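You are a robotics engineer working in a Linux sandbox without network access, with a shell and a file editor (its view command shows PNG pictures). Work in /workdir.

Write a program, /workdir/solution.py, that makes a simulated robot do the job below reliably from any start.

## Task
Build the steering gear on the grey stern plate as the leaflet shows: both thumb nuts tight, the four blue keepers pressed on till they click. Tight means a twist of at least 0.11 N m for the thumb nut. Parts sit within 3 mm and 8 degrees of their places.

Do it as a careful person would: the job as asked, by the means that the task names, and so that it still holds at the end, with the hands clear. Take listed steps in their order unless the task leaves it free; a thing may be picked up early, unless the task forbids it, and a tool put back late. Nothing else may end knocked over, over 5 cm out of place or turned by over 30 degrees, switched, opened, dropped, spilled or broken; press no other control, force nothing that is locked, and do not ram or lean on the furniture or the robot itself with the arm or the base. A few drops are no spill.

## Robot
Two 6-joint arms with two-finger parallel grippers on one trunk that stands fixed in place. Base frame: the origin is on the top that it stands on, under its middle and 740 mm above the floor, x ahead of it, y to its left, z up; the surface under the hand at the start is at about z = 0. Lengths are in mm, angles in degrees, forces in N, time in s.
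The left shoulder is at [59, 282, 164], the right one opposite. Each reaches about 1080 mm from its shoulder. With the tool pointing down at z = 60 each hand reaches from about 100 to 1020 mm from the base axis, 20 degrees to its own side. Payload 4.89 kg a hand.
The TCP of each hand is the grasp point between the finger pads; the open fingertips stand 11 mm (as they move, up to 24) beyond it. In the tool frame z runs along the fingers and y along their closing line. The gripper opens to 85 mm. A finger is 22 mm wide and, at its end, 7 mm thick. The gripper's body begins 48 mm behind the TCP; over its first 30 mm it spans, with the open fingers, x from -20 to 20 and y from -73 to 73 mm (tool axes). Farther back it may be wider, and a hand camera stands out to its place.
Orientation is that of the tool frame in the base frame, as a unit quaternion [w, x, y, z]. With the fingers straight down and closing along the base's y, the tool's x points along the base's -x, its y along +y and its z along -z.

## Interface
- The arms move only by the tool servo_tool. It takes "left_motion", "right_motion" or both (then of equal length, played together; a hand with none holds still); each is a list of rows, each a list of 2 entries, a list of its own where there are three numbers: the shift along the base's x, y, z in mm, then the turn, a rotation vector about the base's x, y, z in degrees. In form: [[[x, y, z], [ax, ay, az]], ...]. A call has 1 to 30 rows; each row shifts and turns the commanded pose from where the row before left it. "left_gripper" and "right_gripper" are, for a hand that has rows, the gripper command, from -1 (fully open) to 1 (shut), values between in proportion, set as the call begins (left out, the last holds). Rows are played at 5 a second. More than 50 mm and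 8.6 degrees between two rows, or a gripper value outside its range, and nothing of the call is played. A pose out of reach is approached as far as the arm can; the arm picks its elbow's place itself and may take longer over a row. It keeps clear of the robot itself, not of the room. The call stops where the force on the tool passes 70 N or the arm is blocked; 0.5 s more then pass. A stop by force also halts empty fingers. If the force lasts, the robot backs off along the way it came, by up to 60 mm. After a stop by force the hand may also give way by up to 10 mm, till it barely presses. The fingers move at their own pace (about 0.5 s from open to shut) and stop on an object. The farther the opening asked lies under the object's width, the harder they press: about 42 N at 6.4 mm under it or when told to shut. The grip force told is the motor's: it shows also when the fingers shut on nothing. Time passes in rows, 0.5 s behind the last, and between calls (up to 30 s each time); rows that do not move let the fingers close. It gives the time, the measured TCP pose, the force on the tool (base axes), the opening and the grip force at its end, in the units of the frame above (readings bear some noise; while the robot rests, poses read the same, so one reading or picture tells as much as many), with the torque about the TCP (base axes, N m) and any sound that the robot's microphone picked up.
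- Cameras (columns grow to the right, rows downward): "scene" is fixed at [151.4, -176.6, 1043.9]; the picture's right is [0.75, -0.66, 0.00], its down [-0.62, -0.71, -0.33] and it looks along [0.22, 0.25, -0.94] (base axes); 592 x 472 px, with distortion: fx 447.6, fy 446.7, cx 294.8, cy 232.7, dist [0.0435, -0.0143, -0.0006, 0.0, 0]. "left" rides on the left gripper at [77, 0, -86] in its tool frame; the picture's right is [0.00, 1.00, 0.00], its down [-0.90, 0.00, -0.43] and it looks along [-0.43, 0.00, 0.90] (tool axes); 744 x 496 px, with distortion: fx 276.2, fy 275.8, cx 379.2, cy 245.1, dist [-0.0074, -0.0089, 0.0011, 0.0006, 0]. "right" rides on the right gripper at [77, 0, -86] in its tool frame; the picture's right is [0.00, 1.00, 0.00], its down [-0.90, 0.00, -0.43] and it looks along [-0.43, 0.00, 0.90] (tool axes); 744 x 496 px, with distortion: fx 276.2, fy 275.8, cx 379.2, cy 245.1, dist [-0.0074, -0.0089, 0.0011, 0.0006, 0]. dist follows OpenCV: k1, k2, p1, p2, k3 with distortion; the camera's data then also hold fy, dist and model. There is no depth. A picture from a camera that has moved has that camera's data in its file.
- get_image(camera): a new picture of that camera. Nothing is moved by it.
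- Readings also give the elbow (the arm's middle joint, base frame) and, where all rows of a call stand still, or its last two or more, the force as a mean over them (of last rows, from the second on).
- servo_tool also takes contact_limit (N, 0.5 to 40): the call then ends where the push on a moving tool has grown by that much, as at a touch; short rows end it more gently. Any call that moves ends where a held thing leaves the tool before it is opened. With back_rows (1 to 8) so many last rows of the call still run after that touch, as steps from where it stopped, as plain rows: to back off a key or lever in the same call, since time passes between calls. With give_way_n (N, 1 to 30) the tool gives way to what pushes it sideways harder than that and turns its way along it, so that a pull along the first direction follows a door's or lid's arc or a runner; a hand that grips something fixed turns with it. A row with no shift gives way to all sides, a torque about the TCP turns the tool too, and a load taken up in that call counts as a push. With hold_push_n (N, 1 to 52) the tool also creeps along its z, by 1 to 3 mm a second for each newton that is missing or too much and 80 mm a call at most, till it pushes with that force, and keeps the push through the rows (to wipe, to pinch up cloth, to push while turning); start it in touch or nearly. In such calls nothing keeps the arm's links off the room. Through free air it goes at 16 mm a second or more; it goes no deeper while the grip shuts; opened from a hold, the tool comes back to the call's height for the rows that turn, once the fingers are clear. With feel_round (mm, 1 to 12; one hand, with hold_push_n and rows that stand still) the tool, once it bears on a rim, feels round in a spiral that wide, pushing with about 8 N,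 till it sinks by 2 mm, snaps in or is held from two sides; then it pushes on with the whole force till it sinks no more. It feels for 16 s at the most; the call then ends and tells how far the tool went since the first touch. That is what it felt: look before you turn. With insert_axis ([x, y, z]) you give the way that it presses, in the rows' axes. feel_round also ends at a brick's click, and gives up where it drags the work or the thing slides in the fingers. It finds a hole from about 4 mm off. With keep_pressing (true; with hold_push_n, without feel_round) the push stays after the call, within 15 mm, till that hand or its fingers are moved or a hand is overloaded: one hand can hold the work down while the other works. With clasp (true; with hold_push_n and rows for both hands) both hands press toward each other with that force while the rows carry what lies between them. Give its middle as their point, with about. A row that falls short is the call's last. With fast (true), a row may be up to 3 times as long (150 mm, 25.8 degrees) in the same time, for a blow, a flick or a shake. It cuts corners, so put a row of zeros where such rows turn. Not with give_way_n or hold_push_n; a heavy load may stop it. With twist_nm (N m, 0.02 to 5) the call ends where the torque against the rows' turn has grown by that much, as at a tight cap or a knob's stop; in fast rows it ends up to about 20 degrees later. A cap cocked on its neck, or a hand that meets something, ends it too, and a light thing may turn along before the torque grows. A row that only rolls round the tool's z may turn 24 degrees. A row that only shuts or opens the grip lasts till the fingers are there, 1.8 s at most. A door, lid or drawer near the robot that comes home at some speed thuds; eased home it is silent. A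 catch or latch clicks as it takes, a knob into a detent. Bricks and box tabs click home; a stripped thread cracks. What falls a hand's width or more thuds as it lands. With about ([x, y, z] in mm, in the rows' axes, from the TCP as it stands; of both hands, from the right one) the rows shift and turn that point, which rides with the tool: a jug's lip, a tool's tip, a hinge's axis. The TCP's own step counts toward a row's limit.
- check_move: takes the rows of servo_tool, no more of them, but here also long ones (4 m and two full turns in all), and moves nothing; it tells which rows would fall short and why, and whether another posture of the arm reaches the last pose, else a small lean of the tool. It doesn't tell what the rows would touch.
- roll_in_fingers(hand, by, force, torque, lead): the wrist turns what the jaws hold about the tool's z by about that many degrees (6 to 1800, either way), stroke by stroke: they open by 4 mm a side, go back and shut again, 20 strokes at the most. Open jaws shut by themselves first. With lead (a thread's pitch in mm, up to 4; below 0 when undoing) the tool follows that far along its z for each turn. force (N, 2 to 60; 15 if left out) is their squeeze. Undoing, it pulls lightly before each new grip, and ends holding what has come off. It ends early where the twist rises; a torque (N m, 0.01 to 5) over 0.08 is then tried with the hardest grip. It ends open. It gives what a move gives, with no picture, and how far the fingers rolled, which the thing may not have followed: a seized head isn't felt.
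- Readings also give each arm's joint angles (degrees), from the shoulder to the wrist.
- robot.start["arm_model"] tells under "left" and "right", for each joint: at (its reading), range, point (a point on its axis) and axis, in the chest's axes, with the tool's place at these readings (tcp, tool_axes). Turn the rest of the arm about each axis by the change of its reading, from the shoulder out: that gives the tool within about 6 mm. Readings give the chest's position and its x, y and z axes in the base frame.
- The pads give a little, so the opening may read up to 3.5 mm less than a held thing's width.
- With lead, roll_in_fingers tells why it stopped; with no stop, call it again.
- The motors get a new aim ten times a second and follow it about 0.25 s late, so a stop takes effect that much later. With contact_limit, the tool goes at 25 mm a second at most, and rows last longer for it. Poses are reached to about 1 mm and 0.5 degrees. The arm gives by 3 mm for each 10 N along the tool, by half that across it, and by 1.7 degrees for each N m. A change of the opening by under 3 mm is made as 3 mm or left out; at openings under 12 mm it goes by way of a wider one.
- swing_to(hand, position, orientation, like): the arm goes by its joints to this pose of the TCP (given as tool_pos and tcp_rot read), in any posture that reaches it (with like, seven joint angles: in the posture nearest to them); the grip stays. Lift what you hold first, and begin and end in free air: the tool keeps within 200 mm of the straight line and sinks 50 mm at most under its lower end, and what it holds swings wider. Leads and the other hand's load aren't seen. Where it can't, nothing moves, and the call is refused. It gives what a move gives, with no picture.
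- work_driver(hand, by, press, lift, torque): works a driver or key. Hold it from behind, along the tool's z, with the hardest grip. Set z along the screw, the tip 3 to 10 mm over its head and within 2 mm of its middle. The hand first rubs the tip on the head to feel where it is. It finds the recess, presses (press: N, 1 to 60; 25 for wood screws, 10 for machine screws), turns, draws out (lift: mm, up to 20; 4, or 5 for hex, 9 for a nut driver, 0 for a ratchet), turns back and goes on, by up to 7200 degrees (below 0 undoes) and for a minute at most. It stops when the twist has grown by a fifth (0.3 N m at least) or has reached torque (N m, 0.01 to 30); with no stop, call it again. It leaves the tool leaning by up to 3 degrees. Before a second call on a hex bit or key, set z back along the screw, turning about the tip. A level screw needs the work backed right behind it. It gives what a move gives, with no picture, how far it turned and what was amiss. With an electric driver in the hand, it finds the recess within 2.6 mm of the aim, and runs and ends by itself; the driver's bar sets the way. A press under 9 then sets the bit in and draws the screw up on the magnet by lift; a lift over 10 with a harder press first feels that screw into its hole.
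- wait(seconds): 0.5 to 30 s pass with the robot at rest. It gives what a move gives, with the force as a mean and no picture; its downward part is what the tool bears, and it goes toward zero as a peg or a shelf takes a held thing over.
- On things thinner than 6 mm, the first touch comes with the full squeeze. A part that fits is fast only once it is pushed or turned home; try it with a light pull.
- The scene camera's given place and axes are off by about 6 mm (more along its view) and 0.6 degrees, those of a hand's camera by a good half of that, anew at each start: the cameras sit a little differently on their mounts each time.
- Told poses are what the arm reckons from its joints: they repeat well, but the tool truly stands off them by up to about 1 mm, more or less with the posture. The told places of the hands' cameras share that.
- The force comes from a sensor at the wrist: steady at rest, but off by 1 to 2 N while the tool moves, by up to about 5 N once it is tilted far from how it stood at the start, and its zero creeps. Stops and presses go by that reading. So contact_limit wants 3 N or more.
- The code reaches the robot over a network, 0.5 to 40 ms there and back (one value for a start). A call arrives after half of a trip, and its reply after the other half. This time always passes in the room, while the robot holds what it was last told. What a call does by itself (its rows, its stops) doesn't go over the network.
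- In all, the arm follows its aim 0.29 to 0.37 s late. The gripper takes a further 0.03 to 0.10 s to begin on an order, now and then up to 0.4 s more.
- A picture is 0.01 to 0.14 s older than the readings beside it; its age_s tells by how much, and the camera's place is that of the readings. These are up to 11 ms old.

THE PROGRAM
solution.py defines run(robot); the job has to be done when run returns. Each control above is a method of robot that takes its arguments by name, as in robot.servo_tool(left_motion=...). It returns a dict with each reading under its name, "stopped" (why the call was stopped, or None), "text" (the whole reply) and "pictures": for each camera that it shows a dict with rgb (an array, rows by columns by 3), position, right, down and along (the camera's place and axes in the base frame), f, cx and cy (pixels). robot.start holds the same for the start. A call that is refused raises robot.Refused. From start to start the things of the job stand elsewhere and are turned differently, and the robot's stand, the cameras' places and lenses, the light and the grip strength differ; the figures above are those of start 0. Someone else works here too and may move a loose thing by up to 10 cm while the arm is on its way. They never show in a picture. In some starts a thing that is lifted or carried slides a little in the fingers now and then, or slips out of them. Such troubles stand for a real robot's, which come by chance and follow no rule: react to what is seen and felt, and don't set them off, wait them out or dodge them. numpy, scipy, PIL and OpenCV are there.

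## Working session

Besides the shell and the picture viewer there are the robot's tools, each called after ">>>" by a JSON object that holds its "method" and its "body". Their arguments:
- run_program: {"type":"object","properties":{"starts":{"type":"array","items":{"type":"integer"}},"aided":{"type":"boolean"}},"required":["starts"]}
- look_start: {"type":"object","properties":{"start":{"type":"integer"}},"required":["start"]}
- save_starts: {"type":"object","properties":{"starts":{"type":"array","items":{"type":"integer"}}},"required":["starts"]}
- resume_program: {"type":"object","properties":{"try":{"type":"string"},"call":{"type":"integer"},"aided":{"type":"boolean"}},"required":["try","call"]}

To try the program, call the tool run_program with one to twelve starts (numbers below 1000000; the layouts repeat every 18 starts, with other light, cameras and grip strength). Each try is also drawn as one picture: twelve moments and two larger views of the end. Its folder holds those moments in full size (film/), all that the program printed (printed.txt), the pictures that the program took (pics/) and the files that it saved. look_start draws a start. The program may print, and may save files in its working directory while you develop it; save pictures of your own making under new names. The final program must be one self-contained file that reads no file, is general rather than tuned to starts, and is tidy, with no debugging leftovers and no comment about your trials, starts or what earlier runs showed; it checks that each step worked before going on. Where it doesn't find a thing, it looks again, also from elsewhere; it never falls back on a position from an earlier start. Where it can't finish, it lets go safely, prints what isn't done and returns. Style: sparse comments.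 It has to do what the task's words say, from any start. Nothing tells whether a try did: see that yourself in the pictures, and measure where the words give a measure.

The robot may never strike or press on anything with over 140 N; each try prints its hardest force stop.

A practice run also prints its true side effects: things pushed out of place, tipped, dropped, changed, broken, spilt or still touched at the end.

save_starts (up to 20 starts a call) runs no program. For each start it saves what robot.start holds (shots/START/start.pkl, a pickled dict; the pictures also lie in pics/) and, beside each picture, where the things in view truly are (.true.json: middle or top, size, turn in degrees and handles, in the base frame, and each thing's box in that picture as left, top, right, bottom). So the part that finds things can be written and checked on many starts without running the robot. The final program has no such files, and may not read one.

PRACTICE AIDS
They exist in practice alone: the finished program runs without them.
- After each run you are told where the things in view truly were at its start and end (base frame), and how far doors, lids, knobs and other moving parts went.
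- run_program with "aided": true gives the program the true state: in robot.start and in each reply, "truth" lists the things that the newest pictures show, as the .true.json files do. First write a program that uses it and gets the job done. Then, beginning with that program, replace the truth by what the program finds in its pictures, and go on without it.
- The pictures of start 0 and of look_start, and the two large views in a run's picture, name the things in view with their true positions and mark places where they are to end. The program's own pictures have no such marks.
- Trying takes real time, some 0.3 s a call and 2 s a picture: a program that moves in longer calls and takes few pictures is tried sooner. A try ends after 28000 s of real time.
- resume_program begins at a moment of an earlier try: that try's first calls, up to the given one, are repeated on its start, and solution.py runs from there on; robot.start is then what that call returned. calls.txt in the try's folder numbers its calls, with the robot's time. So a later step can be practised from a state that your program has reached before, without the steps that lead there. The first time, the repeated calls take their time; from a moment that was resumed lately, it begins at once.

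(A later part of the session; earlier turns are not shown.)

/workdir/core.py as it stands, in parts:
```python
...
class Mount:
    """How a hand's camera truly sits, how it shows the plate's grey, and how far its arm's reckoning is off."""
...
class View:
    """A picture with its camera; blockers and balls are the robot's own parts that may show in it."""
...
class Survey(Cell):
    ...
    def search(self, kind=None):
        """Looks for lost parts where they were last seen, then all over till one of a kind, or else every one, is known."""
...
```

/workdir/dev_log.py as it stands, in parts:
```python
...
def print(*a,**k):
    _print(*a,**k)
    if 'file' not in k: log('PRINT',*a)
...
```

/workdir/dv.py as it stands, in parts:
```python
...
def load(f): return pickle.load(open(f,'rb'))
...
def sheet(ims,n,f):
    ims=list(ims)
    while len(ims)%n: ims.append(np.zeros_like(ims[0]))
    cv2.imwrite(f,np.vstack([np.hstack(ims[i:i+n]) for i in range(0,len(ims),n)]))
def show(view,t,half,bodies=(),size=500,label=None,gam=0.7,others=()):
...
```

>>> {"method": "run_program", "body": {"starts": [89,90,91,92,93,94,95,96,97]}}

```text
start 89: the program ran to its end; ended at 1913 s after 1351 calls; force stops 0; side effects: none; picture: runs/041_start89/film.png
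truly, at the start (base frame, mm): steering servo middle [306.0, -350.0, 32.0], turned -8.0 degrees; rudder bush middle [198.0, 39.0, 14.0], turned 99.0 degrees; rudder bush middle [201.0, -15.0, 14.0], turned -94.0 degrees; red tiller middle [202.0, 242.0, 7.0], turned 66.0 degrees; green tiller middle [412.0, 110.0, 11.0], turned -180.0 degrees; servo horn middle [519.0, -306.0, 10.0], turned -119.0 degrees; tie bar middle [503.0, 40.0, 14.0], turned -87.0 degrees; drag link middle [455.0, 20.0, 15.0], turned -90.0 degrees; thumb nut middle [219.0, 87.0, 11.0], turned 129.0 degrees; thumb nut middle [170.0, 147.0, 11.0], turned 5.0 degrees; link keeper middle [621.0, 267.0, 7.0], turned -104.0 degrees; link keeper middle [443.0, 109.0, 7.0], turned -51.0 degrees; link keeper middle [444.0, -246.0, 7.0], turned 36.0 degrees; link keeper middle [495.0, -107.0, 7.0], turned 28.0 degrees; leaflet middle [645.0, 11.0, 133.0], turned -93.0 degrees; fore deck middle [535.0, 391.0, 9.0], turned -90.0 degrees
truly, at the end (base frame, mm): steering servo middle [270.0, 60.0, 45.0], turned -90.0 degrees; rudder bush middle [370.0, -30.0, 50.0], turned 113.0 degrees; rudder bush middle [370.0, 69.0, 50.0], turned -129.0 degrees; red tiller middle [350.0, 70.0, 57.0], turned -91.0 degrees; green tiller middle [335.0, -30.0, 57.0], turned -89.0 degrees; servo horn middle [285.0, 46.0, 73.0], turned -90.0 degrees; tie bar middle [329.0, 20.0, 70.0], turned -90.0 degrees; drag link middle [300.0, 8.0, 70.0], turned -91.0 degrees; thumb nut middle [270.0, 19.0, 63.0], turned 151.0 degrees; thumb nut middle [270.0, 101.0, 63.0], turned -21.0 degrees; link keeper middle [301.0, 46.0, 80.0], turned 110.0 degrees; link keeper middle [329.0, 71.0, 80.0], turned -80.0 degrees; link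 keeper middle [329.0, -30.0, 80.0], turned 159.0 degrees; link keeper middle [299.0, -31.0, 79.0], turned 74.0 degrees; leaflet middle [645.0, 11.0, 133.0], turned -93.0 degrees; wheelhouse roof middle [280.0, 340.0, 12.0], turned -90.0 degrees
Trouble while trying to fit the green tiller: the green tiller isn't where it was
Trouble while trying to fit the keeper: the keeper doesn't sit well in the fingers
The steering gear is built.

start 90: the program ran to its end; ended at 1764 s after 1339 calls; force stops 0; side effects: none; picture: runs/041_start90/film.png
truly, at the start (base frame, mm): steering servo middle [166.0, -225.0, 32.0], turned -92.0 degrees; rudder bush middle [454.0, -3.0, 14.0], turned 112.0 degrees; rudder bush middle [394.0, -25.0, 14.0], turned 23.0 degrees; red tiller middle [352.0, 324.0, 7.0], turned 81.0 degrees; green tiller middle [476.0, -219.0, 7.0], turned 0.0 degrees; servo horn middle [534.0, -123.0, 10.0], turned 177.0 degrees; tie bar middle [505.0, 70.0, 14.0], turned -90.0 degrees; drag link middle [454.0, 76.0, 14.0], turned -91.0 degrees; thumb nut middle [145.0, 294.0, 11.0], turned -40.0 degrees; thumb nut middle [486.0, -61.0, 11.0], turned 154.0 degrees; link keeper middle [210.0, 134.0, 7.0], turned -88.0 degrees; link keeper middle [465.0, 224.0, 7.0], turned -77.0 degrees; link keeper middle [374.0, -244.0, 7.0], turned 174.0 degrees; link keeper middle [436.0, 175.0, 7.0], turned -3.0 degrees; leaflet middle [667.0, 31.0, 133.0], turned -89.0 degrees; fore deck middle [535.0, 441.0, 9.0], turned -90.0 degrees
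truly, at the end (base frame, mm): steering servo middle [270.0, 110.0, 45.0], turned -90.0 degrees; rudder bush middle [370.0, 120.0, 50.0], turned 76.0 degrees; rudder bush middle [371.0, 19.0, 50.0], turned 0.0 degrees; red tiller middle [350.0, 119.0, 57.0], turned -89.0 degrees; green tiller middle [336.0, 19.0, 57.0], turned -89.0 degrees; servo horn middle [285.0, 95.0, 73.0], turned -90.0 degrees; tie bar middle [329.0, 69.0, 71.0], turned -90.0 degrees; drag link middle [300.0, 57.0, 70.0], turned -91.0 degrees; thumb nut middle [270.0, 151.0, 63.0], turned -99.0 degrees; thumb nut middle [270.0, 69.0, 63.0], turned -174.0 degrees; link keeper middle [299.0, 18.0, 79.0], turned -58.0 degrees; link keeper middle [329.0, 19.0, 80.0], turned -123.0 degrees; link keeper middle [301.0, 95.0, 80.0], turned 131.0 degrees; link keeper middle [329.0, 119.0, 80.0], turned -31.0 degrees; leaflet middle [667.0, 31.0, 133.0], turned -89.0 degrees; wheelhouse roof middle [280.0, 390.0, 12.0], turned -90.0 degrees
Trouble while trying to fit the keeper: the keeper isn't where it was
The steering gear is built.

start 91: the program ran to its end; ended at 3617 s after 2527 calls; force stops 0; side effects: none; picture: runs/041_start91/film.png
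truly, at the start (base frame, mm): steering servo middle [166.0, -190.0, 32.0], turned 36.0 degrees; rudder bush middle [150.0, -52.0, 14.0], turned 163.0 degrees; rudder bush middle [202.0, -123.0, 14.0], turned 2.0 degrees; red tiller middle [220.0, 98.0, 10.0], turned -12.0 degrees; green tiller middle [370.0, -303.0, 7.0], turned -149.0 degrees; servo horn middle [462.0, -69.0, 10.0], turned 27.0 degrees; tie bar middle [506.0, 49.0, 14.0], turned -92.0 degrees; drag link middle [455.0, 70.0, 15.0], turned -90.0 degrees; thumb nut middle [401.0, 197.0, 11.0], turned 0.0 degrees; thumb nut middle [530.0, -102.0, 11.0], turned 98.0 degrees; link keeper middle [516.0, 229.0, 7.0], turned -139.0 degrees; link keeper middle [170.0, 265.0, 7.0], turned 57.0 degrees; link keeper middle [421.0, -13.0, 7.0], turned 129.0 degrees; link keeper middle [456.0, -8.0, 7.0], turned -80.0 degrees; leaflet middle [667.0, 57.0, 133.0], turned -89.0 degrees
truly, at the end (base frame, mm): steering servo middle [270.0, 110.0, 45.0], turned -90.0 degrees; rudder bush middle [370.0, 20.0, 51.0], turned -180.0 degrees; rudder bush middle [370.0, 120.0, 50.0], turned 0.0 degrees; red tiller middle [350.0, 121.0, 57.0], turned -92.0 degrees; green tiller middle [335.0, 21.0, 55.0], turned -91.0 degrees; servo horn middle [285.0, 96.0, 73.0], turned -89.0 degrees; tie bar middle [328.0, 71.0, 69.0], turned -90.0 degrees; drag link middle [299.0, 59.0, 69.0], turned -91.0 degrees; thumb nut middle [270.0, 151.0, 63.0], turned -51.0 degrees; thumb nut middle [270.0, 69.0, 63.0], turned 136.0 degrees; link keeper middle [298.0, 21.0, 77.0], turned -139.0 degrees; link keeper middle [328.0, 21.0, 80.0], turned -139.0 degrees; link keeper middle [356.0, 40.0, 19.0], turned 157.0 degrees; link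 keeper middle [328.0, 122.0, 80.0], turned 132.0 degrees; leaflet middle [667.0, 57.0, 133.0], turned -89.0 degrees
Trouble while trying to fit the keeper: the keeper hasn't stayed in its seat
Trouble while trying to press the keeper on: the keeper doesn't show on its pin
Trouble while trying to fit the tie bar: the parts don't sit as they did
Trouble while trying to fit the tie bar: the parts don't sit as they did
Trouble while trying to fit the tie bar: the tie bar isn't where it was
Trouble while trying to fit the tie bar: the keeper isn't where it was
Trouble while trying to fit the keeper: the keeper hasn't stayed in its seat
Trouble while trying to fit the keeper: the keeper can't be reached where it lies
Trouble while trying to fit the keeper: the keeper can't be reached where it lies
Trouble while trying to fit the keeper: the keeper can't be reached where it lies
Trouble while trying to fit the keeper: the keeper can't be reached where it lies
Trouble while trying to fit the keeper: the keeper can't be reached where it lies
Trouble while trying to fit the keeper: the keeper can't be reached where it lies
Trouble while trying to fit the keeper: the keeper can't be reached where it lies
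Not done: a keeper isn't fitted; a keeper isn't fast; a keeper isn't fast; a keeper isn't fast; the linkage isn't centred

start 92: the program ran to its end; ended at 1621 s after 1183 calls; force stops 0; side effects: none; picture: runs/041_start92/film.png
truly, at the start (base frame, mm): steering servo middle [134.0, -131.0, 32.0], turned -176.0 degrees; rudder bush middle [487.0, 210.0, 14.0], turned -174.0 degrees; rudder bush middle [132.0, -60.0, 14.0], turned -46.0 degrees; red tiller middle [146.0, 136.0, 7.0], turned -162.0 degrees; green tiller middle [435.0, -431.0, 7.0], turned 27.0 degrees; servo horn middle [285.0, -409.0, 10.0], turned 152.0 degrees; tie bar middle [503.0, -48.0, 14.0], turned -95.0 degrees; drag link middle [455.0, -30.0, 15.0], turned -90.0 degrees; thumb nut middle [177.0, 10.0, 11.0], turned -166.0 degrees; thumb nut middle [222.0, -9.0, 11.0], turned -135.0 degrees; link keeper middle [479.0, 172.0, 7.0], turned -62.0 degrees; link keeper middle [420.0, 223.0, 7.0], turned -127.0 degrees; link keeper middle [533.0, 170.0, 7.0], turned -86.0 degrees; link keeper middle [443.0, -337.0, 7.0], turned -166.0 degrees; leaflet middle [638.0, -146.0, 133.0], turned -90.0 degrees; fore deck middle [535.0, 341.0, 9.0], turned -90.0 degrees
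truly, at the end (base frame, mm): steering servo middle [270.0, 10.0, 45.0], turned -90.0 degrees; rudder bush middle [370.0, 20.0, 50.0], turned 148.0 degrees; rudder bush middle [370.0, -80.0, 50.0], turned -32.0 degrees; red tiller middle [350.0, 20.0, 57.0], turned -90.0 degrees; green tiller middle [336.0, -80.0, 57.0], turned -90.0 degrees; servo horn middle [285.0, -4.0, 73.0], turned -90.0 degrees; tie bar middle [329.0, -30.0, 71.0], turned -90.0 degrees; drag link middle [300.0, -42.0, 70.0], turned -91.0 degrees; thumb nut middle [270.0, -31.0, 63.0], turned -173.0 degrees; thumb nut middle [270.0, 51.0, 63.0], turned -128.0 degrees; link keeper middle [301.0, -4.0, 80.0], turned -96.0 degrees; link keeper middle [299.0, -80.0, 79.0], turned -143.0 degrees; link keeper middle [329.0, -80.0, 80.0], turned -133.0 degrees; link keeper middle [329.0, 20.0, 80.0], turned -120.0 degrees; aft deck middle [405.0, 345.0, 16.0], turned -90.0 degrees; fore deck middle [535.0, 341.0, 9.0], turned -90.0 degrees
The steering gear is built.

start 93: the program ran to its end; ended at 1817 s after 1372 calls; force stops 0; side effects: none; picture: runs/041_start93/film.png
truly, at the start (base frame, mm): steering servo middle [512.0, -255.0, 32.0], turned 52.0 degrees; rudder bush middle [268.0, -54.0, 8.0], turned -161.0 degrees; rudder bush middle [385.0, -102.0, 18.0], turned 132.0 degrees; red tiller middle [118.0, 190.0, 7.0], turned 148.0 degrees; green tiller middle [159.0, -18.0, 7.0], turned 152.0 degrees; servo horn middle [211.0, -157.0, 10.0], turned 11.0 degrees; tie bar middle [517.0, 63.0, 14.0], turned -90.0 degrees; drag link middle [455.0, 70.0, 15.0], turned -90.0 degrees; thumb nut middle [413.0, 58.0, 12.0], turned -178.0 degrees; thumb nut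 middle [157.0, -121.0, 11.0], turned -111.0 degrees; link keeper middle [396.0, 166.0, 7.0], turned 30.0 degrees; link keeper middle [177.0, 119.0, 7.0], turned 24.0 degrees; link keeper middle [427.0, -235.0, 7.0], turned 37.0 degrees; link keeper middle [487.0, 245.0, 7.0], turned -156.0 degrees; leaflet middle [656.0, 29.0, 133.0], turned -94.0 degrees
truly, at the end (base frame, mm): steering servo middle [270.0, 110.0, 45.0], turned -90.0 degrees; rudder bush middle [371.0, 20.0, 50.0], turned 137.0 degrees; rudder bush middle [370.0, 120.0, 50.0], turned 164.0 degrees; red tiller middle [350.0, 119.0, 57.0], turned -88.0 degrees; green tiller middle [336.0, 20.0, 57.0], turned -90.0 degrees; servo horn middle [285.0, 96.0, 73.0], turned -90.0 degrees; tie bar middle [329.0, 69.0, 71.0], turned -90.0 degrees; drag link middle [300.0, 58.0, 70.0], turned -90.0 degrees; thumb nut middle [270.0, 151.0, 63.0], turned 121.0 degrees; thumb nut middle [270.0, 69.0, 63.0], turned -104.0 degrees; link keeper middle [300.0, 96.0, 80.0], turned -42.0 degrees; link keeper middle [300.0, 19.0, 79.0], turned 41.0 degrees; link keeper middle [330.0, 20.0, 80.0], turned 80.0 degrees; link keeper middle [329.0, 119.0, 80.0], turned 171.0 degrees; leaflet middle [656.0, 30.0, 133.0], turned -94.0 degrees; wheelhouse roof middle [280.0, 390.0, 12.0], turned -90.0 degrees
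Trouble while trying to fit the servo: the right arm didn't arrive: stopped in row 4 (right hand): the held thing left the tool; the commanded pose is now the measured one
The steering gear is built.

start 94: the program ran to its end; ended at 1575 s after 1215 calls; force stops 0; side effects: none; picture: runs/041_start94/film.png
truly, at the start (base frame, mm): steering servo middle [449.0, -257.0, 32.0], turned -95.0 degrees; rudder bush middle [403.0, 122.0, 14.0], turned 5.0 degrees; rudder bush middle [293.0, -198.0, 18.0], turned -60.0 degrees; red tiller middle [84.0, 214.0, 7.0], turned 102.0 degrees; green tiller middle [234.0, -338.0, 7.0], turned 20.0 degrees; servo horn middle [126.0, 21.0, 10.0], turned -179.0 degrees; tie bar middle [447.0, -24.0, 14.0], turned -99.0 degrees; drag link middle [405.0, -30.0, 15.0], turned -90.0 degrees; thumb nut middle [200.0, 86.0, 11.0], turned 157.0 degrees; thumb nut middle [420.0, -154.0, 11.0], turned -106.0 degrees; link keeper middle [358.0, 241.0, 7.0], turned 119.0 degrees; link keeper middle [402.0, 222.0, 7.0], turned -147.0 degrees; link keeper middle [354.0, -314.0, 7.0], turned -118.0 degrees; link keeper middle [72.0, -169.0, 7.0], turned -170.0 degrees; leaflet middle [591.0, -106.0, 133.0], turned -89.0 degrees; fore deck middle [485.0, 341.0, 9.0], turned -90.0 degrees
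truly, at the end (base frame, mm): steering servo middle [220.0, 10.0, 45.0], turned -90.0 degrees; rudder bush middle [320.0, 20.0, 50.0], turned -44.0 degrees; rudder bush middle [320.0, -80.0, 50.0], turned -20.0 degrees; red tiller middle [300.0, 20.0, 57.0], turned -91.0 degrees; green tiller middle [286.0, -80.0, 57.0], turned -90.0 degrees; servo horn middle [235.0, -4.0, 73.0], turned -90.0 degrees; tie bar middle [279.0, -30.0, 71.0], turned -90.0 degrees; drag link middle [250.0, -42.0, 70.0], turned -91.0 degrees; thumb nut middle [220.0, 51.0, 63.0], turned 7.0 degrees; thumb nut middle [220.0, -31.0, 63.0], turned -86.0 degrees; link keeper middle [279.0, -80.0, 80.0], turned 69.0 degrees; link keeper middle [279.0, 21.0, 80.0], turned 165.0 degrees; link keeper middle [249.0, -80.0, 79.0], turned -34.0 degrees; link keeper middle [251.0, -4.0, 80.0], turned 167.0 degrees; leaflet middle [591.0, -106.0, 133.0], turned -89.0 degrees; wheelhouse roof middle [230.0, 290.0, 12.0], turned -90.0 degrees
Trouble while trying to fit the nut: the nut isn't where it was
The steering gear is built.

start 95: the program ran to its end; ended at 1671 s after 1248 calls; force stops 0; side effects: none; picture: runs/041_start95/film.png
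truly, at the start (base frame, mm): steering servo middle [504.0, -130.0, 32.0], turned 121.0 degrees; rudder bush middle [123.0, 193.0, 14.0], turned -156.0 degrees; rudder bush middle [456.0, -39.0, 14.0], turned -62.0 degrees; red tiller middle [266.0, -44.0, 15.0], turned 60.0 degrees; green tiller middle [393.0, -238.0, 7.0], turned -32.0 degrees; servo horn middle [147.0, 52.0, 10.0], turned 38.0 degrees; tie bar middle [498.0, 0.0, 10.0], turned -85.0 degrees; drag link middle [455.0, 70.0, 15.0], turned -90.0 degrees; thumb nut middle [413.0, 18.0, 12.0], turned 142.0 degrees; thumb nut middle [347.0, -45.0, 11.0], turned -55.0 degrees; link keeper middle [218.0, 169.0, 7.0], turned -1.0 degrees; link keeper middle [139.0, 136.0, 7.0], turned 52.0 degrees; link keeper middle [483.0, -332.0, 7.0], turned -22.0 degrees; link keeper middle [206.0, 104.0, 7.0], turned -53.0 degrees; leaflet middle [662.0, -39.0, 133.0], turned -88.0 degrees
truly, at the end (base frame, mm): steering servo middle [270.0, 110.0, 45.0], turned -90.0 degrees; rudder bush middle [371.0, 20.0, 50.0], turned -135.0 degrees; rudder bush middle [370.0, 120.0, 50.0], turned -82.0 degrees; red tiller middle [351.0, 120.0, 57.0], turned -90.0 degrees; green tiller middle [336.0, 19.0, 57.0], turned -89.0 degrees; servo horn middle [285.0, 96.0, 73.0], turned -90.0 degrees; tie bar middle [330.0, 70.0, 71.0], turned -90.0 degrees; drag link middle [300.0, 57.0, 70.0], turned -90.0 degrees; thumb nut middle [270.0, 151.0, 63.0], turned 81.0 degrees; thumb nut middle [270.0, 69.0, 63.0], turned -99.0 degrees; link keeper middle [301.0, 96.0, 80.0], turned -34.0 degrees; link keeper middle [330.0, 19.0, 80.0], turned 65.0 degrees; link keeper middle [329.0, 120.0, 80.0], turned 26.0 degrees; link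 keeper middle [300.0, 19.0, 79.0], turned -100.0 degrees; leaflet middle [662.0, -39.0, 133.0], turned -88.0 degrees; wheelhouse roof middle [280.0, 390.0, 12.0], turned -90.0 degrees
The steering gear is built.

start 96: the program ran to its end; ended at 2744 s after 2042 calls; force stops 0; side effects: none; picture: runs/041_start96/film.png
truly, at the start (base frame, mm): steering servo middle [478.0, -199.0, 32.0], turned 71.0 degrees; rudder bush middle [118.0, 39.0, 14.0], turned 159.0 degrees; rudder bush middle [476.0, -15.0, 14.0], turned 27.0 degrees; red tiller middle [475.0, 201.0, 7.0], turned -5.0 degrees; green tiller middle [299.0, 198.0, 10.0], turned 138.0 degrees; servo horn middle [508.0, -94.0, 10.0], turned -39.0 degrees; tie bar middle [501.0, 75.0, 14.0], turned -93.0 degrees; drag link middle [460.0, 67.0, 15.0], turned -92.0 degrees; thumb nut middle [297.0, 252.0, 15.0], turned -179.0 degrees; thumb nut middle [121.0, -117.0, 11.0], turned 102.0 degrees; link keeper middle [536.0, -12.0, 7.0], turned 62.0 degrees; link keeper middle [579.0, 178.0, 7.0], turned 107.0 degrees; link keeper middle [216.0, -207.0, 7.0], turned 71.0 degrees; link keeper middle [231.0, 84.0, 7.0], turned 25.0 degrees; leaflet middle [661.0, -78.0, 133.0], turned -91.0 degrees; fore deck middle [535.0, 441.0, 9.0], turned -90.0 degrees
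truly, at the end (base frame, mm): steering servo middle [270.0, 110.0, 45.0], turned -90.0 degrees; rudder bush middle [370.0, 120.0, 50.0], turned -115.0 degrees; rudder bush middle [371.0, 20.0, 50.0], turned -180.0 degrees; red tiller middle [350.0, 120.0, 57.0], turned -90.0 degrees; green tiller middle [336.0, 21.0, 57.0], turned -91.0 degrees; servo horn middle [285.0, 96.0, 73.0], turned -90.0 degrees; tie bar middle [330.0, 70.0, 71.0], turned -90.0 degrees; drag link middle [300.0, 59.0, 70.0], turned -90.0 degrees; thumb nut middle [270.0, 69.0, 63.0], turned 152.0 degrees; thumb nut middle [270.0, 151.0, 63.0], turned 135.0 degrees; link keeper middle [329.0, 120.0, 81.0], turned 15.0 degrees; link keeper middle [301.0, 96.0, 80.0], turned 33.0 degrees; link keeper middle [330.0, 21.0, 80.0], turned 26.0 degrees; link keeper middle [300.0, 21.0, 79.0], turned -22.0 degrees; leaflet middle [661.0, -78.0, 133.0], turned -91.0 degrees; wheelhouse roof middle [280.0, 390.0, 12.0], turned -90.0 degrees
Trouble while trying to fit the bush: the left arm didn't arrive: stopped in row 12 (left hand): the held thing left the tool; the commanded pose is now the measured one
Trouble while trying to fit the bush: the bush isn't where it was
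Trouble while trying to fit the bush: the right arm didn't arrive: stopped in row 5 (right hand): the held thing left the tool; the commanded pose is now the measured one
Trouble while trying to fit the keeper: the left arm didn't arrive: stopped in row 26 (left hand): the held thing left the tool; the commanded pose is now the measured one
Trouble while trying to fit the keeper: the left arm didn't arrive: stopped in row 29 (left hand): the held thing left the tool; the commanded pose is now the measured one
Trouble while trying to fit the keeper: the keeper doesn't go in
The steering gear is built.

start 97: the program ran to its end; ended at 2249 s after 1652 calls; force stops 0; side effects: none; picture: runs/041_start97/film.png
truly, at the start (base frame, mm): steering servo middle [235.0, -338.0, 32.0], turned 21.0 degrees; rudder bush middle [217.0, 90.0, 14.0], turned -137.0 degrees; rudder bush middle [517.0, -215.0, 14.0], turned 171.0 degrees; red tiller middle [515.0, 240.0, 7.0], turned -60.0 degrees; green tiller middle [359.0, -75.0, 13.0], turned 31.0 degrees; servo horn middle [436.0, -221.0, 10.0], turned -129.0 degrees; tie bar middle [538.0, 74.0, 3.0], turned -86.0 degrees; drag link middle [460.0, 71.0, 15.0], turned -93.0 degrees; thumb nut middle [149.0, -14.0, 11.0], turned -108.0 degrees; thumb nut middle [248.0, -181.0, 10.0], turned 0.0 degrees; link keeper middle [608.0, 280.0, 7.0], turned 82.0 degrees; link keeper middle [498.0, -1.0, 7.0], turned -21.0 degrees; link keeper middle [203.0, -174.0, 7.0], turned -27.0 degrees; link keeper middle [495.0, -107.0, 7.0], turned -85.0 degrees; leaflet middle [664.0, -29.0, 133.0], turned -91.0 degrees
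truly, at the end (base frame, mm): steering servo middle [270.0, 110.0, 45.0], turned -91.0 degrees; rudder bush middle [371.0, 20.0, 50.0], turned 48.0 degrees; rudder bush middle [370.0, 120.0, 50.0], turned -133.0 degrees; red tiller middle [351.0, 120.0, 57.0], turned -90.0 degrees; green tiller middle [336.0, 20.0, 57.0], turned -91.0 degrees; servo horn middle [285.0, 96.0, 73.0], turned -90.0 degrees; tie bar middle [330.0, 70.0, 71.0], turned -90.0 degrees; drag link middle [300.0, 58.0, 70.0], turned -90.0 degrees; thumb nut middle [270.0, 69.0, 63.0], turned -107.0 degrees; thumb nut middle [270.0, 151.0, 63.0], turned 97.0 degrees; link keeper middle [330.0, 120.0, 80.0], turned 35.0 degrees; link keeper middle [300.0, 21.0, 79.0], turned -68.0 degrees; link keeper middle [300.0, 96.0, 80.0], turned -55.0 degrees; link keeper middle [330.0, 20.0, 80.0], turned -45.0 degrees; leaflet middle [664.0, -29.0, 133.0], turned -91.0 degrees; wheelhouse roof middle [280.0, 390.0, 12.0], turned -90.0 degrees
Trouble while trying to fit the bush: the left arm didn't arrive: stopped in row 6 (left hand): the held thing left the tool; the commanded pose is now the measured one
Trouble while trying to fit the tie bar: the fingers met something on the way to the tie bar
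Trouble while trying to fit the tie bar: the left arm didn't arrive: stopped in row 3 (left hand): the held thing left the tool; the commanded pose is now the measured one
Trouble while trying to fit the tie bar: the tie bar isn't in the fingers
Trouble while trying to fit the tie bar: the left arm didn't arrive: stopped in row 3 (left hand): the held thing left the tool; the commanded pose is now the measured one
The steering gear is built.
```

View /workdir/runs/041_start91/film.png

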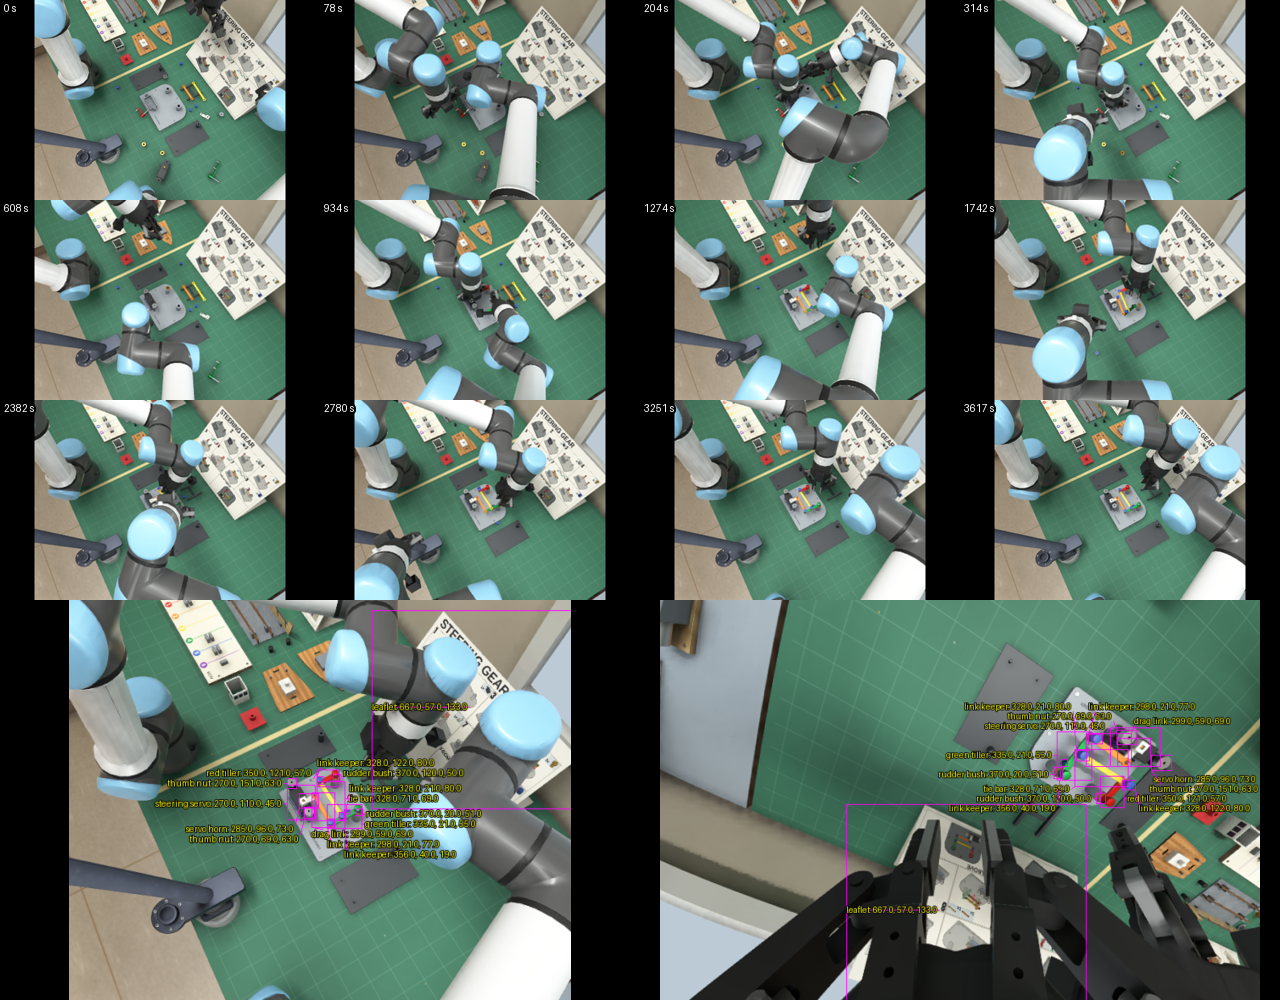

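```bash
cd /workdir; cat pv.py; ls runs/041_start91/pics | grep png | wc -l; ls runs/041_start91/pics | grep png | sed 's/.png//' | tr '\n' ' ' | cut -c1-6000
```

```text
# pv.py RUN x y z half call... -> v/a.png crops round a base-frame point from a final run's own pictures
import sys,os
from dv import *
run=sys.argv[1]; t=np.array(sys.argv[2:5],float); half=float(sys.argv[5])
calls=[int(l.split()[0]) for l in open(f'runs/{run}/calls.txt') if l.strip().endswith('get_image')]
pics=sorted((f for f in os.listdir(f'runs/{run}/pics') if f.endswith('.png') and not f.startswith('000')),key=lambda f:int(f.split('_')[0]))
ims=[]
for c in map(int,sys.argv[6:]):
    f=f'runs/{run}/pics/'+pics[calls.index(c)]
    d=json.load(open(f[:-3]+'json')); d['rgb']=cv2.imread(f)[...,::-1]
    ims.append(show(View(d,Mount()),t,half,size=400,label=f'{c} {f.split("_")[-1][:-4]}'))
sheet(ims,4,'v/a.png')
430
000_left 000_right 000_scene 007_left 011_left 016_right 021_right 026_left 031_left 035_left 040_left 044_left 052_right 056_right 061_right 068_right 073_right 079_left 086_left 091_left 095_left 100_left 1010_left 1014_left 1020_left 1025_left 1035_right 1038_right 1053_left 1055_right 1058_left 1060_right 1063_left 1065_right 1078_left 1080_right 1092_left 1097_left 1101_left 1106_left 1110_left 1114_left 1120_left 1125_left 1135_right 1138_right 1155_left 1157_right 1160_left 1162_right 1165_left 1167_right 116_left 1176_left 1178_right 1187_left 1190_left 1212_right 1216_right 121_right 1220_right 1224_right 1233_left 1236_left 1252_left 1255_right 1258_left 125_right 1260_right 1263_left 1265_right 1274_left 1276_right 1287_left 1289_right 1301_left 1305_left 1309_left 130_right 1314_left 1327_left 1331_left 1335_left 1340_left 1348_left 134_right 1352_left 1356_left 1361_left 1366_left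 1370_left 1374_left 1379_left 1383_left 1387_left 1391_left 1396_left 139_right 1400_left 1404_left 1408_left 1413_left 1422_left 1426_left 1441_left 1443_right 1446_left 1448_right 1458_left 1460_right 1474_left 1478_left 1482_left 1487_left 1496_left 1500_left 1504_left 1509_left 1516_left 1524_left 1528_left 1532_left 1537_left 1544_left 1547_left 1556_left 155_right 1560_left 1564_left 1569_left 1577_left 1580_left 1594_left 1598_left 1602_left 1607_left 1611_left 1615_left 1619_left 1623_left 1628_left 1632_left 1636_left 1641_left 1645_left 1649_left 1654_left 1659_left 1663_left 1667_left 166_left 1671_left 1676_left 1680_left 1684_left 1688_left 1693_left 1697_left 169_left 1701_left 1705_left 1709_left 1713_left 1717_left 1721_right 1725_right 1729_right 1736_right 1741_right 1745_right 1752_right 1755_right 1770_left 1772_right 1775_left 1777_right 1790_left 1792_right 1809_left 1813_left 1817_left 1823_left 1832_right 1835_right 1854_right 1858_right 1862_right 1866_right 1873_right 1876_right 1892_left 1894_right 1897_left 1899_right 1902_left 1904_right 190_left 1924_left 1926_right 192_right 1935_left 1938_left 1953_left 1955_right 1958_left 195_left 1960_right 1963_left 1965_right 1975_left 1977_right 197_right 1991_left 1995_left 1999_left 2004_left 2011_left 2014_left 2030_left 2032_right 2035_left 2037_right 2040_left 2042_right 2045_left 2047_right 2059_left 2061_right 2071_left 2075_left 2079_left 2084_left 2100_left 2104_left 2108_left 210_left 2113_left 2117_left 2121_left 2127_left 212_right 2132_left 2142_right 2145_right 2160_left 2162_right 2165_left 2167_right 2170_left 2172_right 2175_left 2177_right 2186_left 2188_right 2197_right 2200_right 2219_right 2223_right 2227_right 222_right 2231_right 2240_right 2243_right 225_right 2262_right 2266_right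 2270_right 2274_right 2281_right 2284_right 2300_left 2302_right 2305_left 2307_right 2317_left 2319_right 2333_left 2337_left 2341_left 2346_left 2355_right 2358_right 2374_left 2378_left 2384_left 2389_left 2393_left 2397_left 2401_left 2406_left 2414_left 2418_left 2422_left 2427_left 2432_left 2436_left 243_left 2440_left 2445_left 2453_left 2457_left 245_right 2461_left 2466_left 2470_left 2474_left 2478_left 2483_left 2491_left 2495_left 2499_left 249_left 2504_left 2508_left 2512_left 2516_left 251_right 2522_left 2530_left 2534_left 2538_left 2543_left 2547_left 2551_left 2555_left 2560_left 2568_left 2572_left 2576_left 2581_left 2585_left 2589_left 2593_left 2598_left 262_left 264_right 334_left 336_right 343_left 346_left 362_left 364_right 367_left 369_right 380_left 382_right 420_left 422_right 432_left 435_left 451_left 453_right 456_left 458_right 470_left 472_right 482_right 485_right 501_left 503_right 506_left 508_right 520_left 522_right 529_right 532_right 552_right 556_right 560_right 564_right 573_right 576_right 595_left 597_right 600_left 602_right 614_left 616_right 668_right 671_right 688_left 690_right 693_left 695_right 705_left 707_right 719_left 722_left 738_left 740_right 743_left 745_right 767_left 769_right 778_right 781_right 800_left 802_right 805_left 807_right 824_left 826_right 835_right 839_right 854_left 856_right 859_left 861_right 875_left 877_right 884_left 888_left 905_left 907_right 910_left 912_right 925_left 927_right 934_right 937_right 955_left 957_right 960_left 962_right 965_left 967_right 970_left 972_right 990_left 993_right 
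```

```bash
cd /workdir && export OMP_NUM_THREADS=1 && cat > pf.py <<'EOF'
# pf.py RUN x y z half picnumber... -> v/a.png
import sys,os,glob
from dv import *
run=sys.argv[1]; t=np.array(sys.argv[2:5],float); half=float(sys.argv[5])
ims=[]
for c in map(int,sys.argv[6:]):
    f=glob.glob(f'runs/{run}/pics/{c:03d}_*.png')[0]
    d=json.load(open(f[:-3]+'json')); d['rgb']=cv2.imread(f)[...,::-1]
    ims.append(show(View(d,Mount()),t,half,size=400,label=f.split('/')[-1][:-4]))
sheet(ims,4,'v/a.png')
EOF
python3 pf.py 041_start91 315 70 75 75 925 927 970 972 990 993 1063 1065 1078 1080 1165 1167 1176 1178 1274 1276 2>&1 | tail -3
```

```text
(no output)
```

View /workdir/v/a.png

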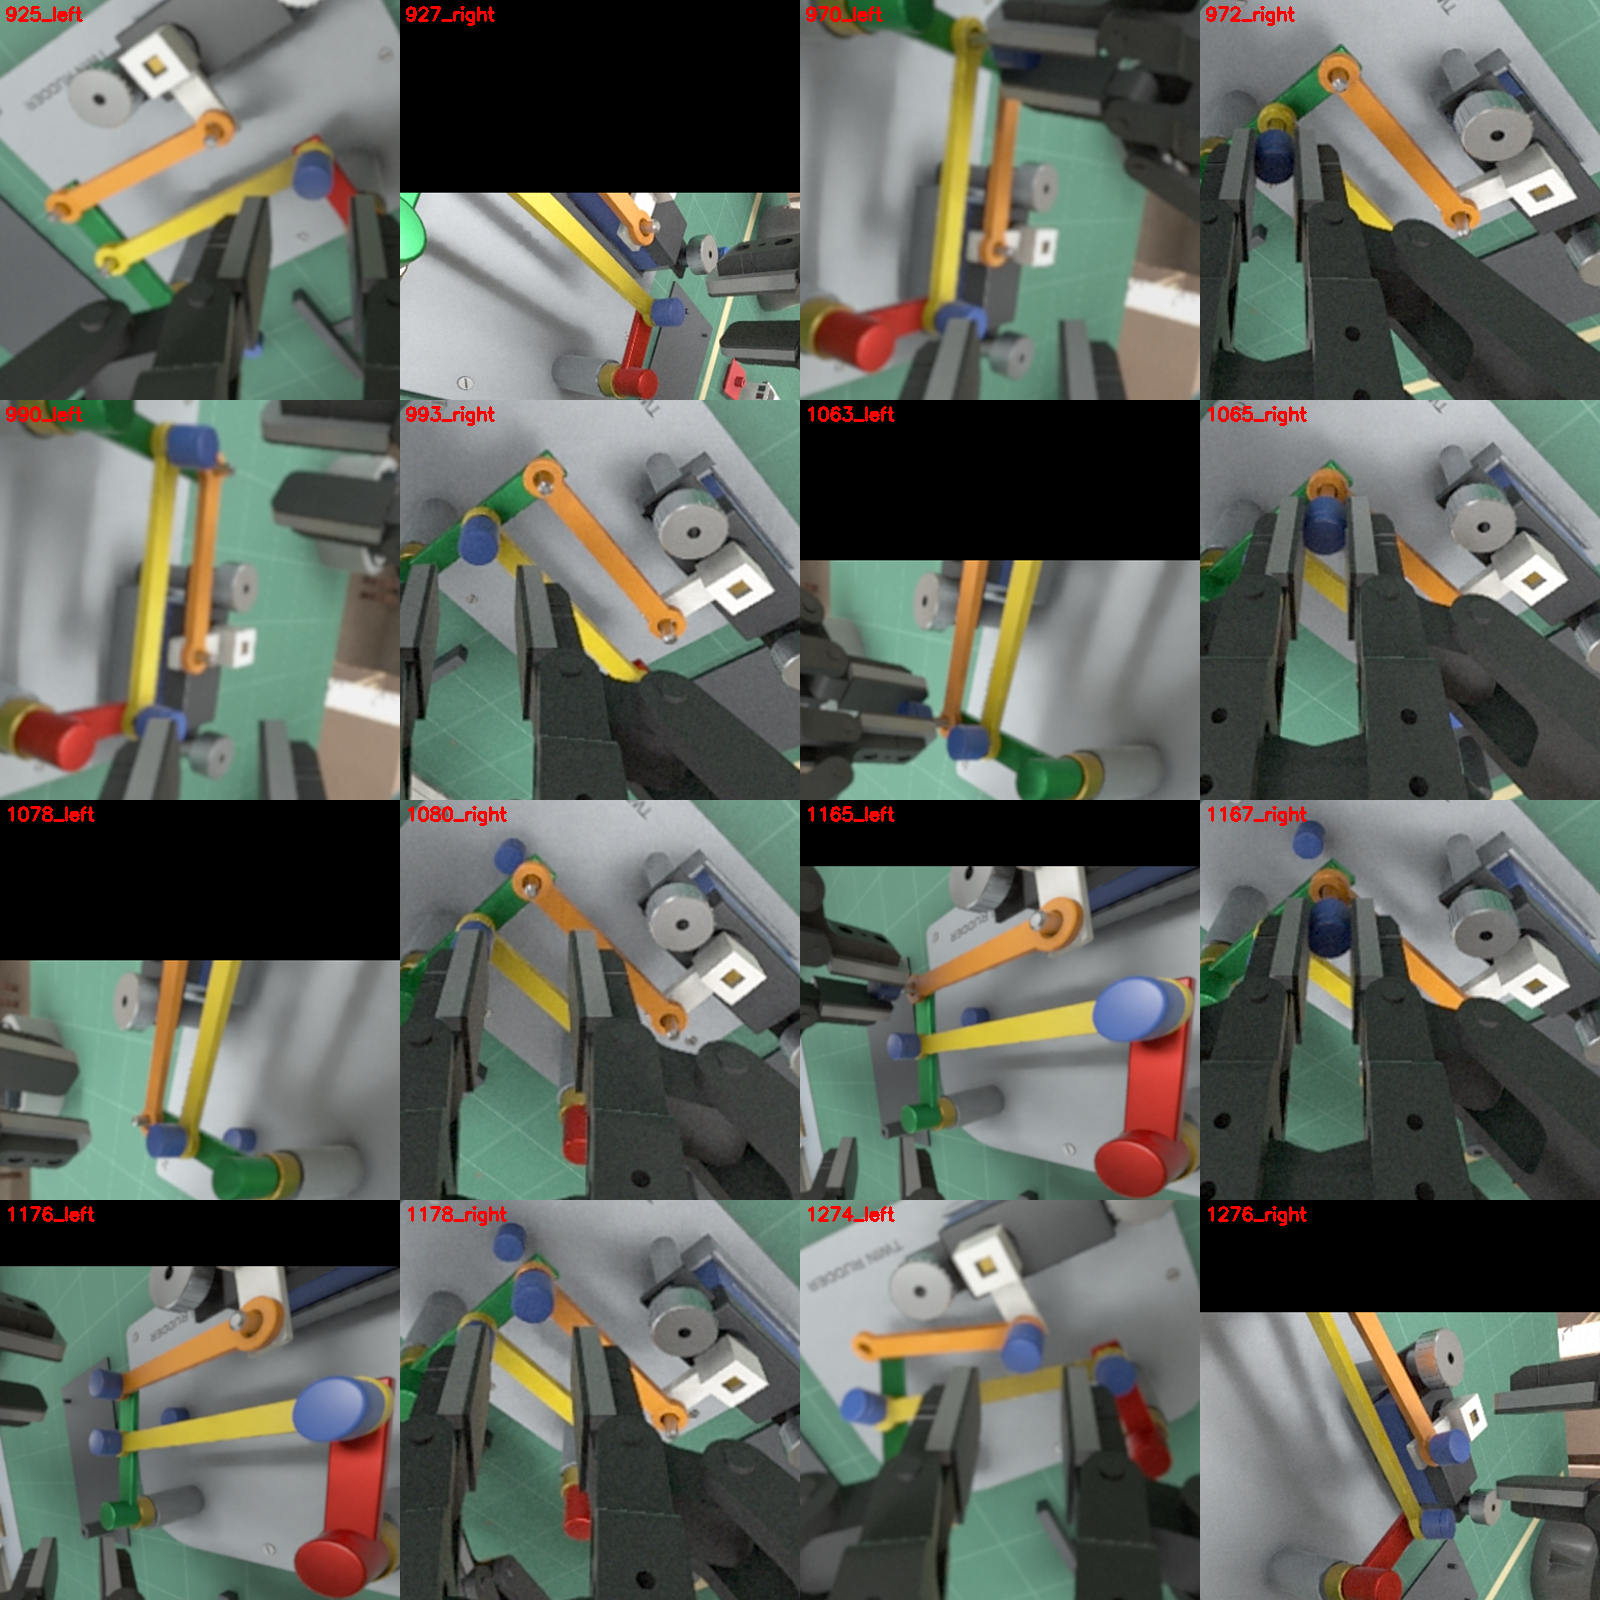

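```bash
cd /workdir && grep -H "keeper hasn't stayed\|doesn't go in\|doesn't show on its pin\|hasn't clicked" runs/0[2-4][0-9]*/printed.txt | sed 's/runs\///; s/\/printed.txt:Trouble while trying to/:/' | uniq -c | tail -40; ls -d runs/0{3,4}[0-9]* | sed 's/runs\///; s/_.*//' | uniq -c | tr '\n' ' '
```

```text
      1 021_start4: press the keeper on: the keeper hasn't clicked on
      1 021_start5: press the keeper on: the keeper hasn't clicked on
      1 023_start36: press the keeper on: the keeper doesn't show on its pin
      1 023_start40: fit the keeper: the keeper hasn't stayed in its seat
      1 023_start42: fit the keeper: the keeper hasn't stayed in its seat
      2 023_start44: press the keeper on: the keeper hasn't clicked on
      7 025_start17: press the keeper on: the keeper hasn't clicked on
      1 030_start52: press the keeper on: the keeper hasn't clicked on
      1 030_start59: fit the keeper: the keeper doesn't go in
      2 039_start83: fit the keeper: the keeper doesn't go in
      1 041_start91: fit the keeper: the keeper hasn't stayed in its seat
      1 041_start91: press the keeper on: the keeper doesn't show on its pin
      1 041_start91: fit the keeper: the keeper hasn't stayed in its seat
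      1 041_start96: fit the keeper: the keeper doesn't go in
      9 030       1 031       1 032       1 033       9 034       1 035       1 036       1 037       9 038       9 039       8 040       9 041 
```

```bash
cd /workdir && cat > ks.py <<'EOF'
import re,sys,glob
import numpy as np
for f in sorted(sum((glob.glob(g) for g in sys.argv[1:]),[])):
    cur=None; out=[]
    for l in open(f):
        if l.startswith('STEP'):
            if cur and cur['ev']: out.append(cur)
            cur=dict(ev=[],pin='') if 'fit the keeper' in l else None
        if cur is None: continue
        if l.startswith('PICK keeper'):
            v=re.findall(r'to \[(.*?)\]',l)[0].split(); x,y=float(v[0]),float(v[1])
            cur['pin']='red' if y>40 and x>-50 else 'g40' if -55<y<-45 and x>-50 else 'g70' if -55<y<-45 else 'horn'
        m=re.search(r' serv (glide<steer|feel<tap_in|feel<push_home) p\[(.*?)\] F\[(.*?)\]',l)
        if m:
            z=float(m[2].split()[2]); F=float(m[3].split()[2])
            if m[1]=='glide<steer': cur['z0']=z; cur['F0']=F
            else: cur['ev'].append(f"{'T' if 'tap' in m[1] else 'P'}{cur['z0']-1.5-z:.1f}/{F-cur['F0']:+.1f}{'!' if 'TOUCH' in l else ''}")
    for c in out: print(f.split('/')[1],c['pin'],*c['ev'])
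EOF
python3 ks.py 'runs/040_*/log.txt'; python3 ks.py 'runs/03[3-8]_*/log.txt' > v/old.txt; wc -l v/old.txt; awk 'NF>4' v/old.txt
```

```text
040_start80 red T6.1/+0.3 P8.7/+2.0!
040_start80 g40 T6.5/+0.5 P8.8/+1.8!
040_start80 g70 T6.2/+0.5 P10.2/+2.3
040_start80 horn T6.4/+0.4 P8.4/+1.3!
040_start81 red T7.0/+0.5 P9.0/+1.1!
040_start81 g40 T5.9/+0.1 P7.5/+2.0!
040_start81 g70 T6.2/-0.4 P9.2/+1.1!
040_start81 horn T5.8/+0.2 P8.9/+1.4!
040_start83 red T5.9/+0.5 P8.1/+1.3!
040_start83 g40 T6.5/+0.4 P8.5/+2.2!
040_start83 g70 T6.2/+2.4 P7.0/+2.3!
040_start83 horn T5.7/+0.7 P8.0/+1.6!
040_start84 red T6.9/+0.3 P8.3/+1.0!
040_start84 g40 T5.9/+0.2 P7.2/+1.3!
040_start84 g70 T6.5/-0.2 P9.2/+0.6!
040_start84 horn T6.3/+0.4 P8.7/+0.7!
040_start85 red T6.4/+0.0 P8.3/+1.6!
040_start85 g40 T1.7/+2.7! T1.9/+0.7! T2.7/+0.4! T1.6/+1.3! T1.7/+1.3! T1.2/+1.7! T1.6/+1.6! T1.2/+1.6! T1.7/+2.2! T2.5/+2.0! T3.1/+1.6! T2.2/+2.0! T2.2/+2.8! T2.1/+1.6! T6.3/+0.2 P6.8/+0.7!
040_start85 g70 T5.4/+1.0! P5.4/+1.8!
040_start85 horn T6.6/+0.1 P8.7/+1.4!
040_start86 red T5.9/-0.2 P8.2/+0.9!
040_start86 g40 T7.0/+0.1 P8.3/+2.1!
040_start86 g70 T4.3/-0.6! T3.1/+1.4! T3.3/+2.1! T3.8/-0.5! T6.6/-0.2 P9.8/+1.7!
040_start86 horn T7.0/+0.2 P9.0/+1.3!
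040_start87 red T6.8/+0.6 P8.6/+1.6!
040_start87 g40 T6.3/-0.1 P7.7/+1.1!
040_start87 g70 T5.5/+2.4 P5.9/+1.5!
040_start87 horn T6.7/+0.2 P8.9/+1.2!
040_start88 red T6.1/+0.3 P8.0/+1.0!
040_start88 g40 T6.0/-0.2 P7.9/+1.0!
040_start88 g70 T6.2/-0.1 P9.0/+1.1!
040_start88 horn T6.4/-0.1 P8.9/+1.2!
68 v/old.txt
034_start56 red T2.3/+4.0 T2.0/+1.1! T2.8/+4.7 T4.1/+0.1 P8.5/+1.2!
034_start62 red T2.7/+3.8 P3.0/+1.5! T1.9/+0.7! T1.5/+0.6! T0.7/+1.3! T1.9/+1.5! T3.9/+0.5 P6.7/+1.8!
034_start65 g40 T2.5/+2.6 P3.1/-0.2! T3.4/+0.4 P7.7/+1.3!
038_start70 red T3.3/+1.3 P3.2/-0.6! T4.2/+0.3 P8.8/+1.6!
038_start75 red T3.0/+2.2 P3.5/+1.3! T3.8/+0.0 P8.5/+0.9!
```

```bash
cd /workdir && export OMP_NUM_THREADS=1 && python3 pf.py 041_start91 315 65 75 80 1252 1255 1258 1260 1263 1265 1274 1276 1287 1289 1301 1305 2>&1 | tail -3; python3 - <<'EOF'
import os
run='041_start91'
L=[l.split() for l in open(f'runs/{run}/calls.txt')]
calls=[int(l[0]) for l in L if l[-1]=='get_image']
pics=sorted((f for f in os.listdir(f'runs/{run}/pics') if f.endswith('.png') and not f.startswith('000')),key=lambda f:int(f.split('_')[0]))
m={int(f.split('_')[0]):c for f,c in zip(pics,calls)}
for a,b in ((1065,1078),(1265,1274),(2307,2317)):
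    print(a,b,m[a],m[b]); print(' | '.join(' '.join(l) for l in L if m[a]<=int(l[0])<=m[b]))
EOF
awk '$2=="g70"||$2=="horn"' v/old.txt | sort -k2,2 | cut -d' ' -f2- | tr '\n' ';'
```

```text
1065 1078 1007 1020
1007 1302.9 s get_image | 1008 1304.8 s servo_tool | 1009 1307.5 s servo_tool | 1010 1308.3 s servo_tool | 1011 1309.9 s servo_tool | 1012 1311.6 s servo_tool | 1013 1314.6 s servo_tool | 1014 1316.5 s servo_tool | 1015 1317.3 s servo_tool | 1016 1318.1 s servo_tool | 1017 1319.4 s servo_tool | 1018 1320.4 s servo_tool | 1019 1321.4 s wait | 1020 1321.4 s get_image
1265 1274 1203 1212
1203 1575.5 s get_image | 1204 1577.7 s servo_tool | 1205 1580.7 s servo_tool | 1206 1582.9 s servo_tool | 1207 1583.7 s servo_tool | 1208 1584.5 s servo_tool | 1209 1585.8 s servo_tool | 1210 1586.8 s servo_tool | 1211 1587.8 s wait | 1212 1587.8 s get_image
2307 2317 2233 2243
2233 3018.8 s get_image | 2234 3020.9 s servo_tool | 2235 3022.6 s servo_tool | 2236 3025.6 s servo_tool | 2237 3027.8 s servo_tool | 2238 3028.6 s servo_tool | 2239 3029.6 s servo_tool | 2240 3030.8 s servo_tool | 2241 3031.9 s servo_tool | 2242 3032.9 s wait | 2243 3032.9 s get_image
g70 T3.4/+1.0 P8.8/+1.6!;g70 T3.9/+0.2 P9.7/+2.1!;g70 T4.4/+0.3 P8.8/+1.3!;g70 T3.8/+0.1 P8.9/+1.4!;g70 T3.9/+0.5 P5.7/+0.4!;g70 T3.7/+0.3 P8.8/+1.1!;g70 T3.4/+0.3 P5.5/-0.2!;g70 T3.5/-0.1 P9.2/+1.3!;g70 T2.8/+1.0 P4.1/+0.7!;g70 T4.0/-0.4 P5.3/-0.1!;g70 T3.7/+0.8 P5.1/-0.1!;g70 T3.5/-0.8 P9.8/+1.1!;g70 T3.6/-0.3 P8.0/+0.7!;g70 T4.0/+1.8 P9.3/+1.6!;g70 T3.1/+2.4 P8.1/+0.9!;g70 T3.6/-0.1 P8.3/+1.4!;g70 T3.7/-0.4 P8.7/+0.9!;horn T4.0/+0.2 P8.6/+1.1!;horn T3.9/+0.0 P7.6/+1.5!;horn T3.9/-0.2 P8.8/+1.1!;horn T3.6/-0.9 P8.2/+0.7!;horn T4.0/+0.7 P9.2/+0.3!;horn T3.7/+0.2 P8.7/+1.3!;horn T3.3/+0.0 P8.1/+1.2!;horn T4.4/+0.2 P8.9/+1.2!;horn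 T4.4/+0.1 P9.0/+1.0!;horn T4.3/+0.0 P9.3/+1.5!;horn T3.5/+0.4 P8.7/+1.5!;horn T3.8/+0.0 P8.1/+1.2!;horn T3.4/+0.4 P8.4/+2.3!;horn T3.6/+0.1 P8.7/+1.4!;horn T3.7/-0.5 P8.9/+0.6!;horn T3.9/-0.1 P8.8/+0.9!;horn T3.8/+0.2 P7.9/+1.7!;
```

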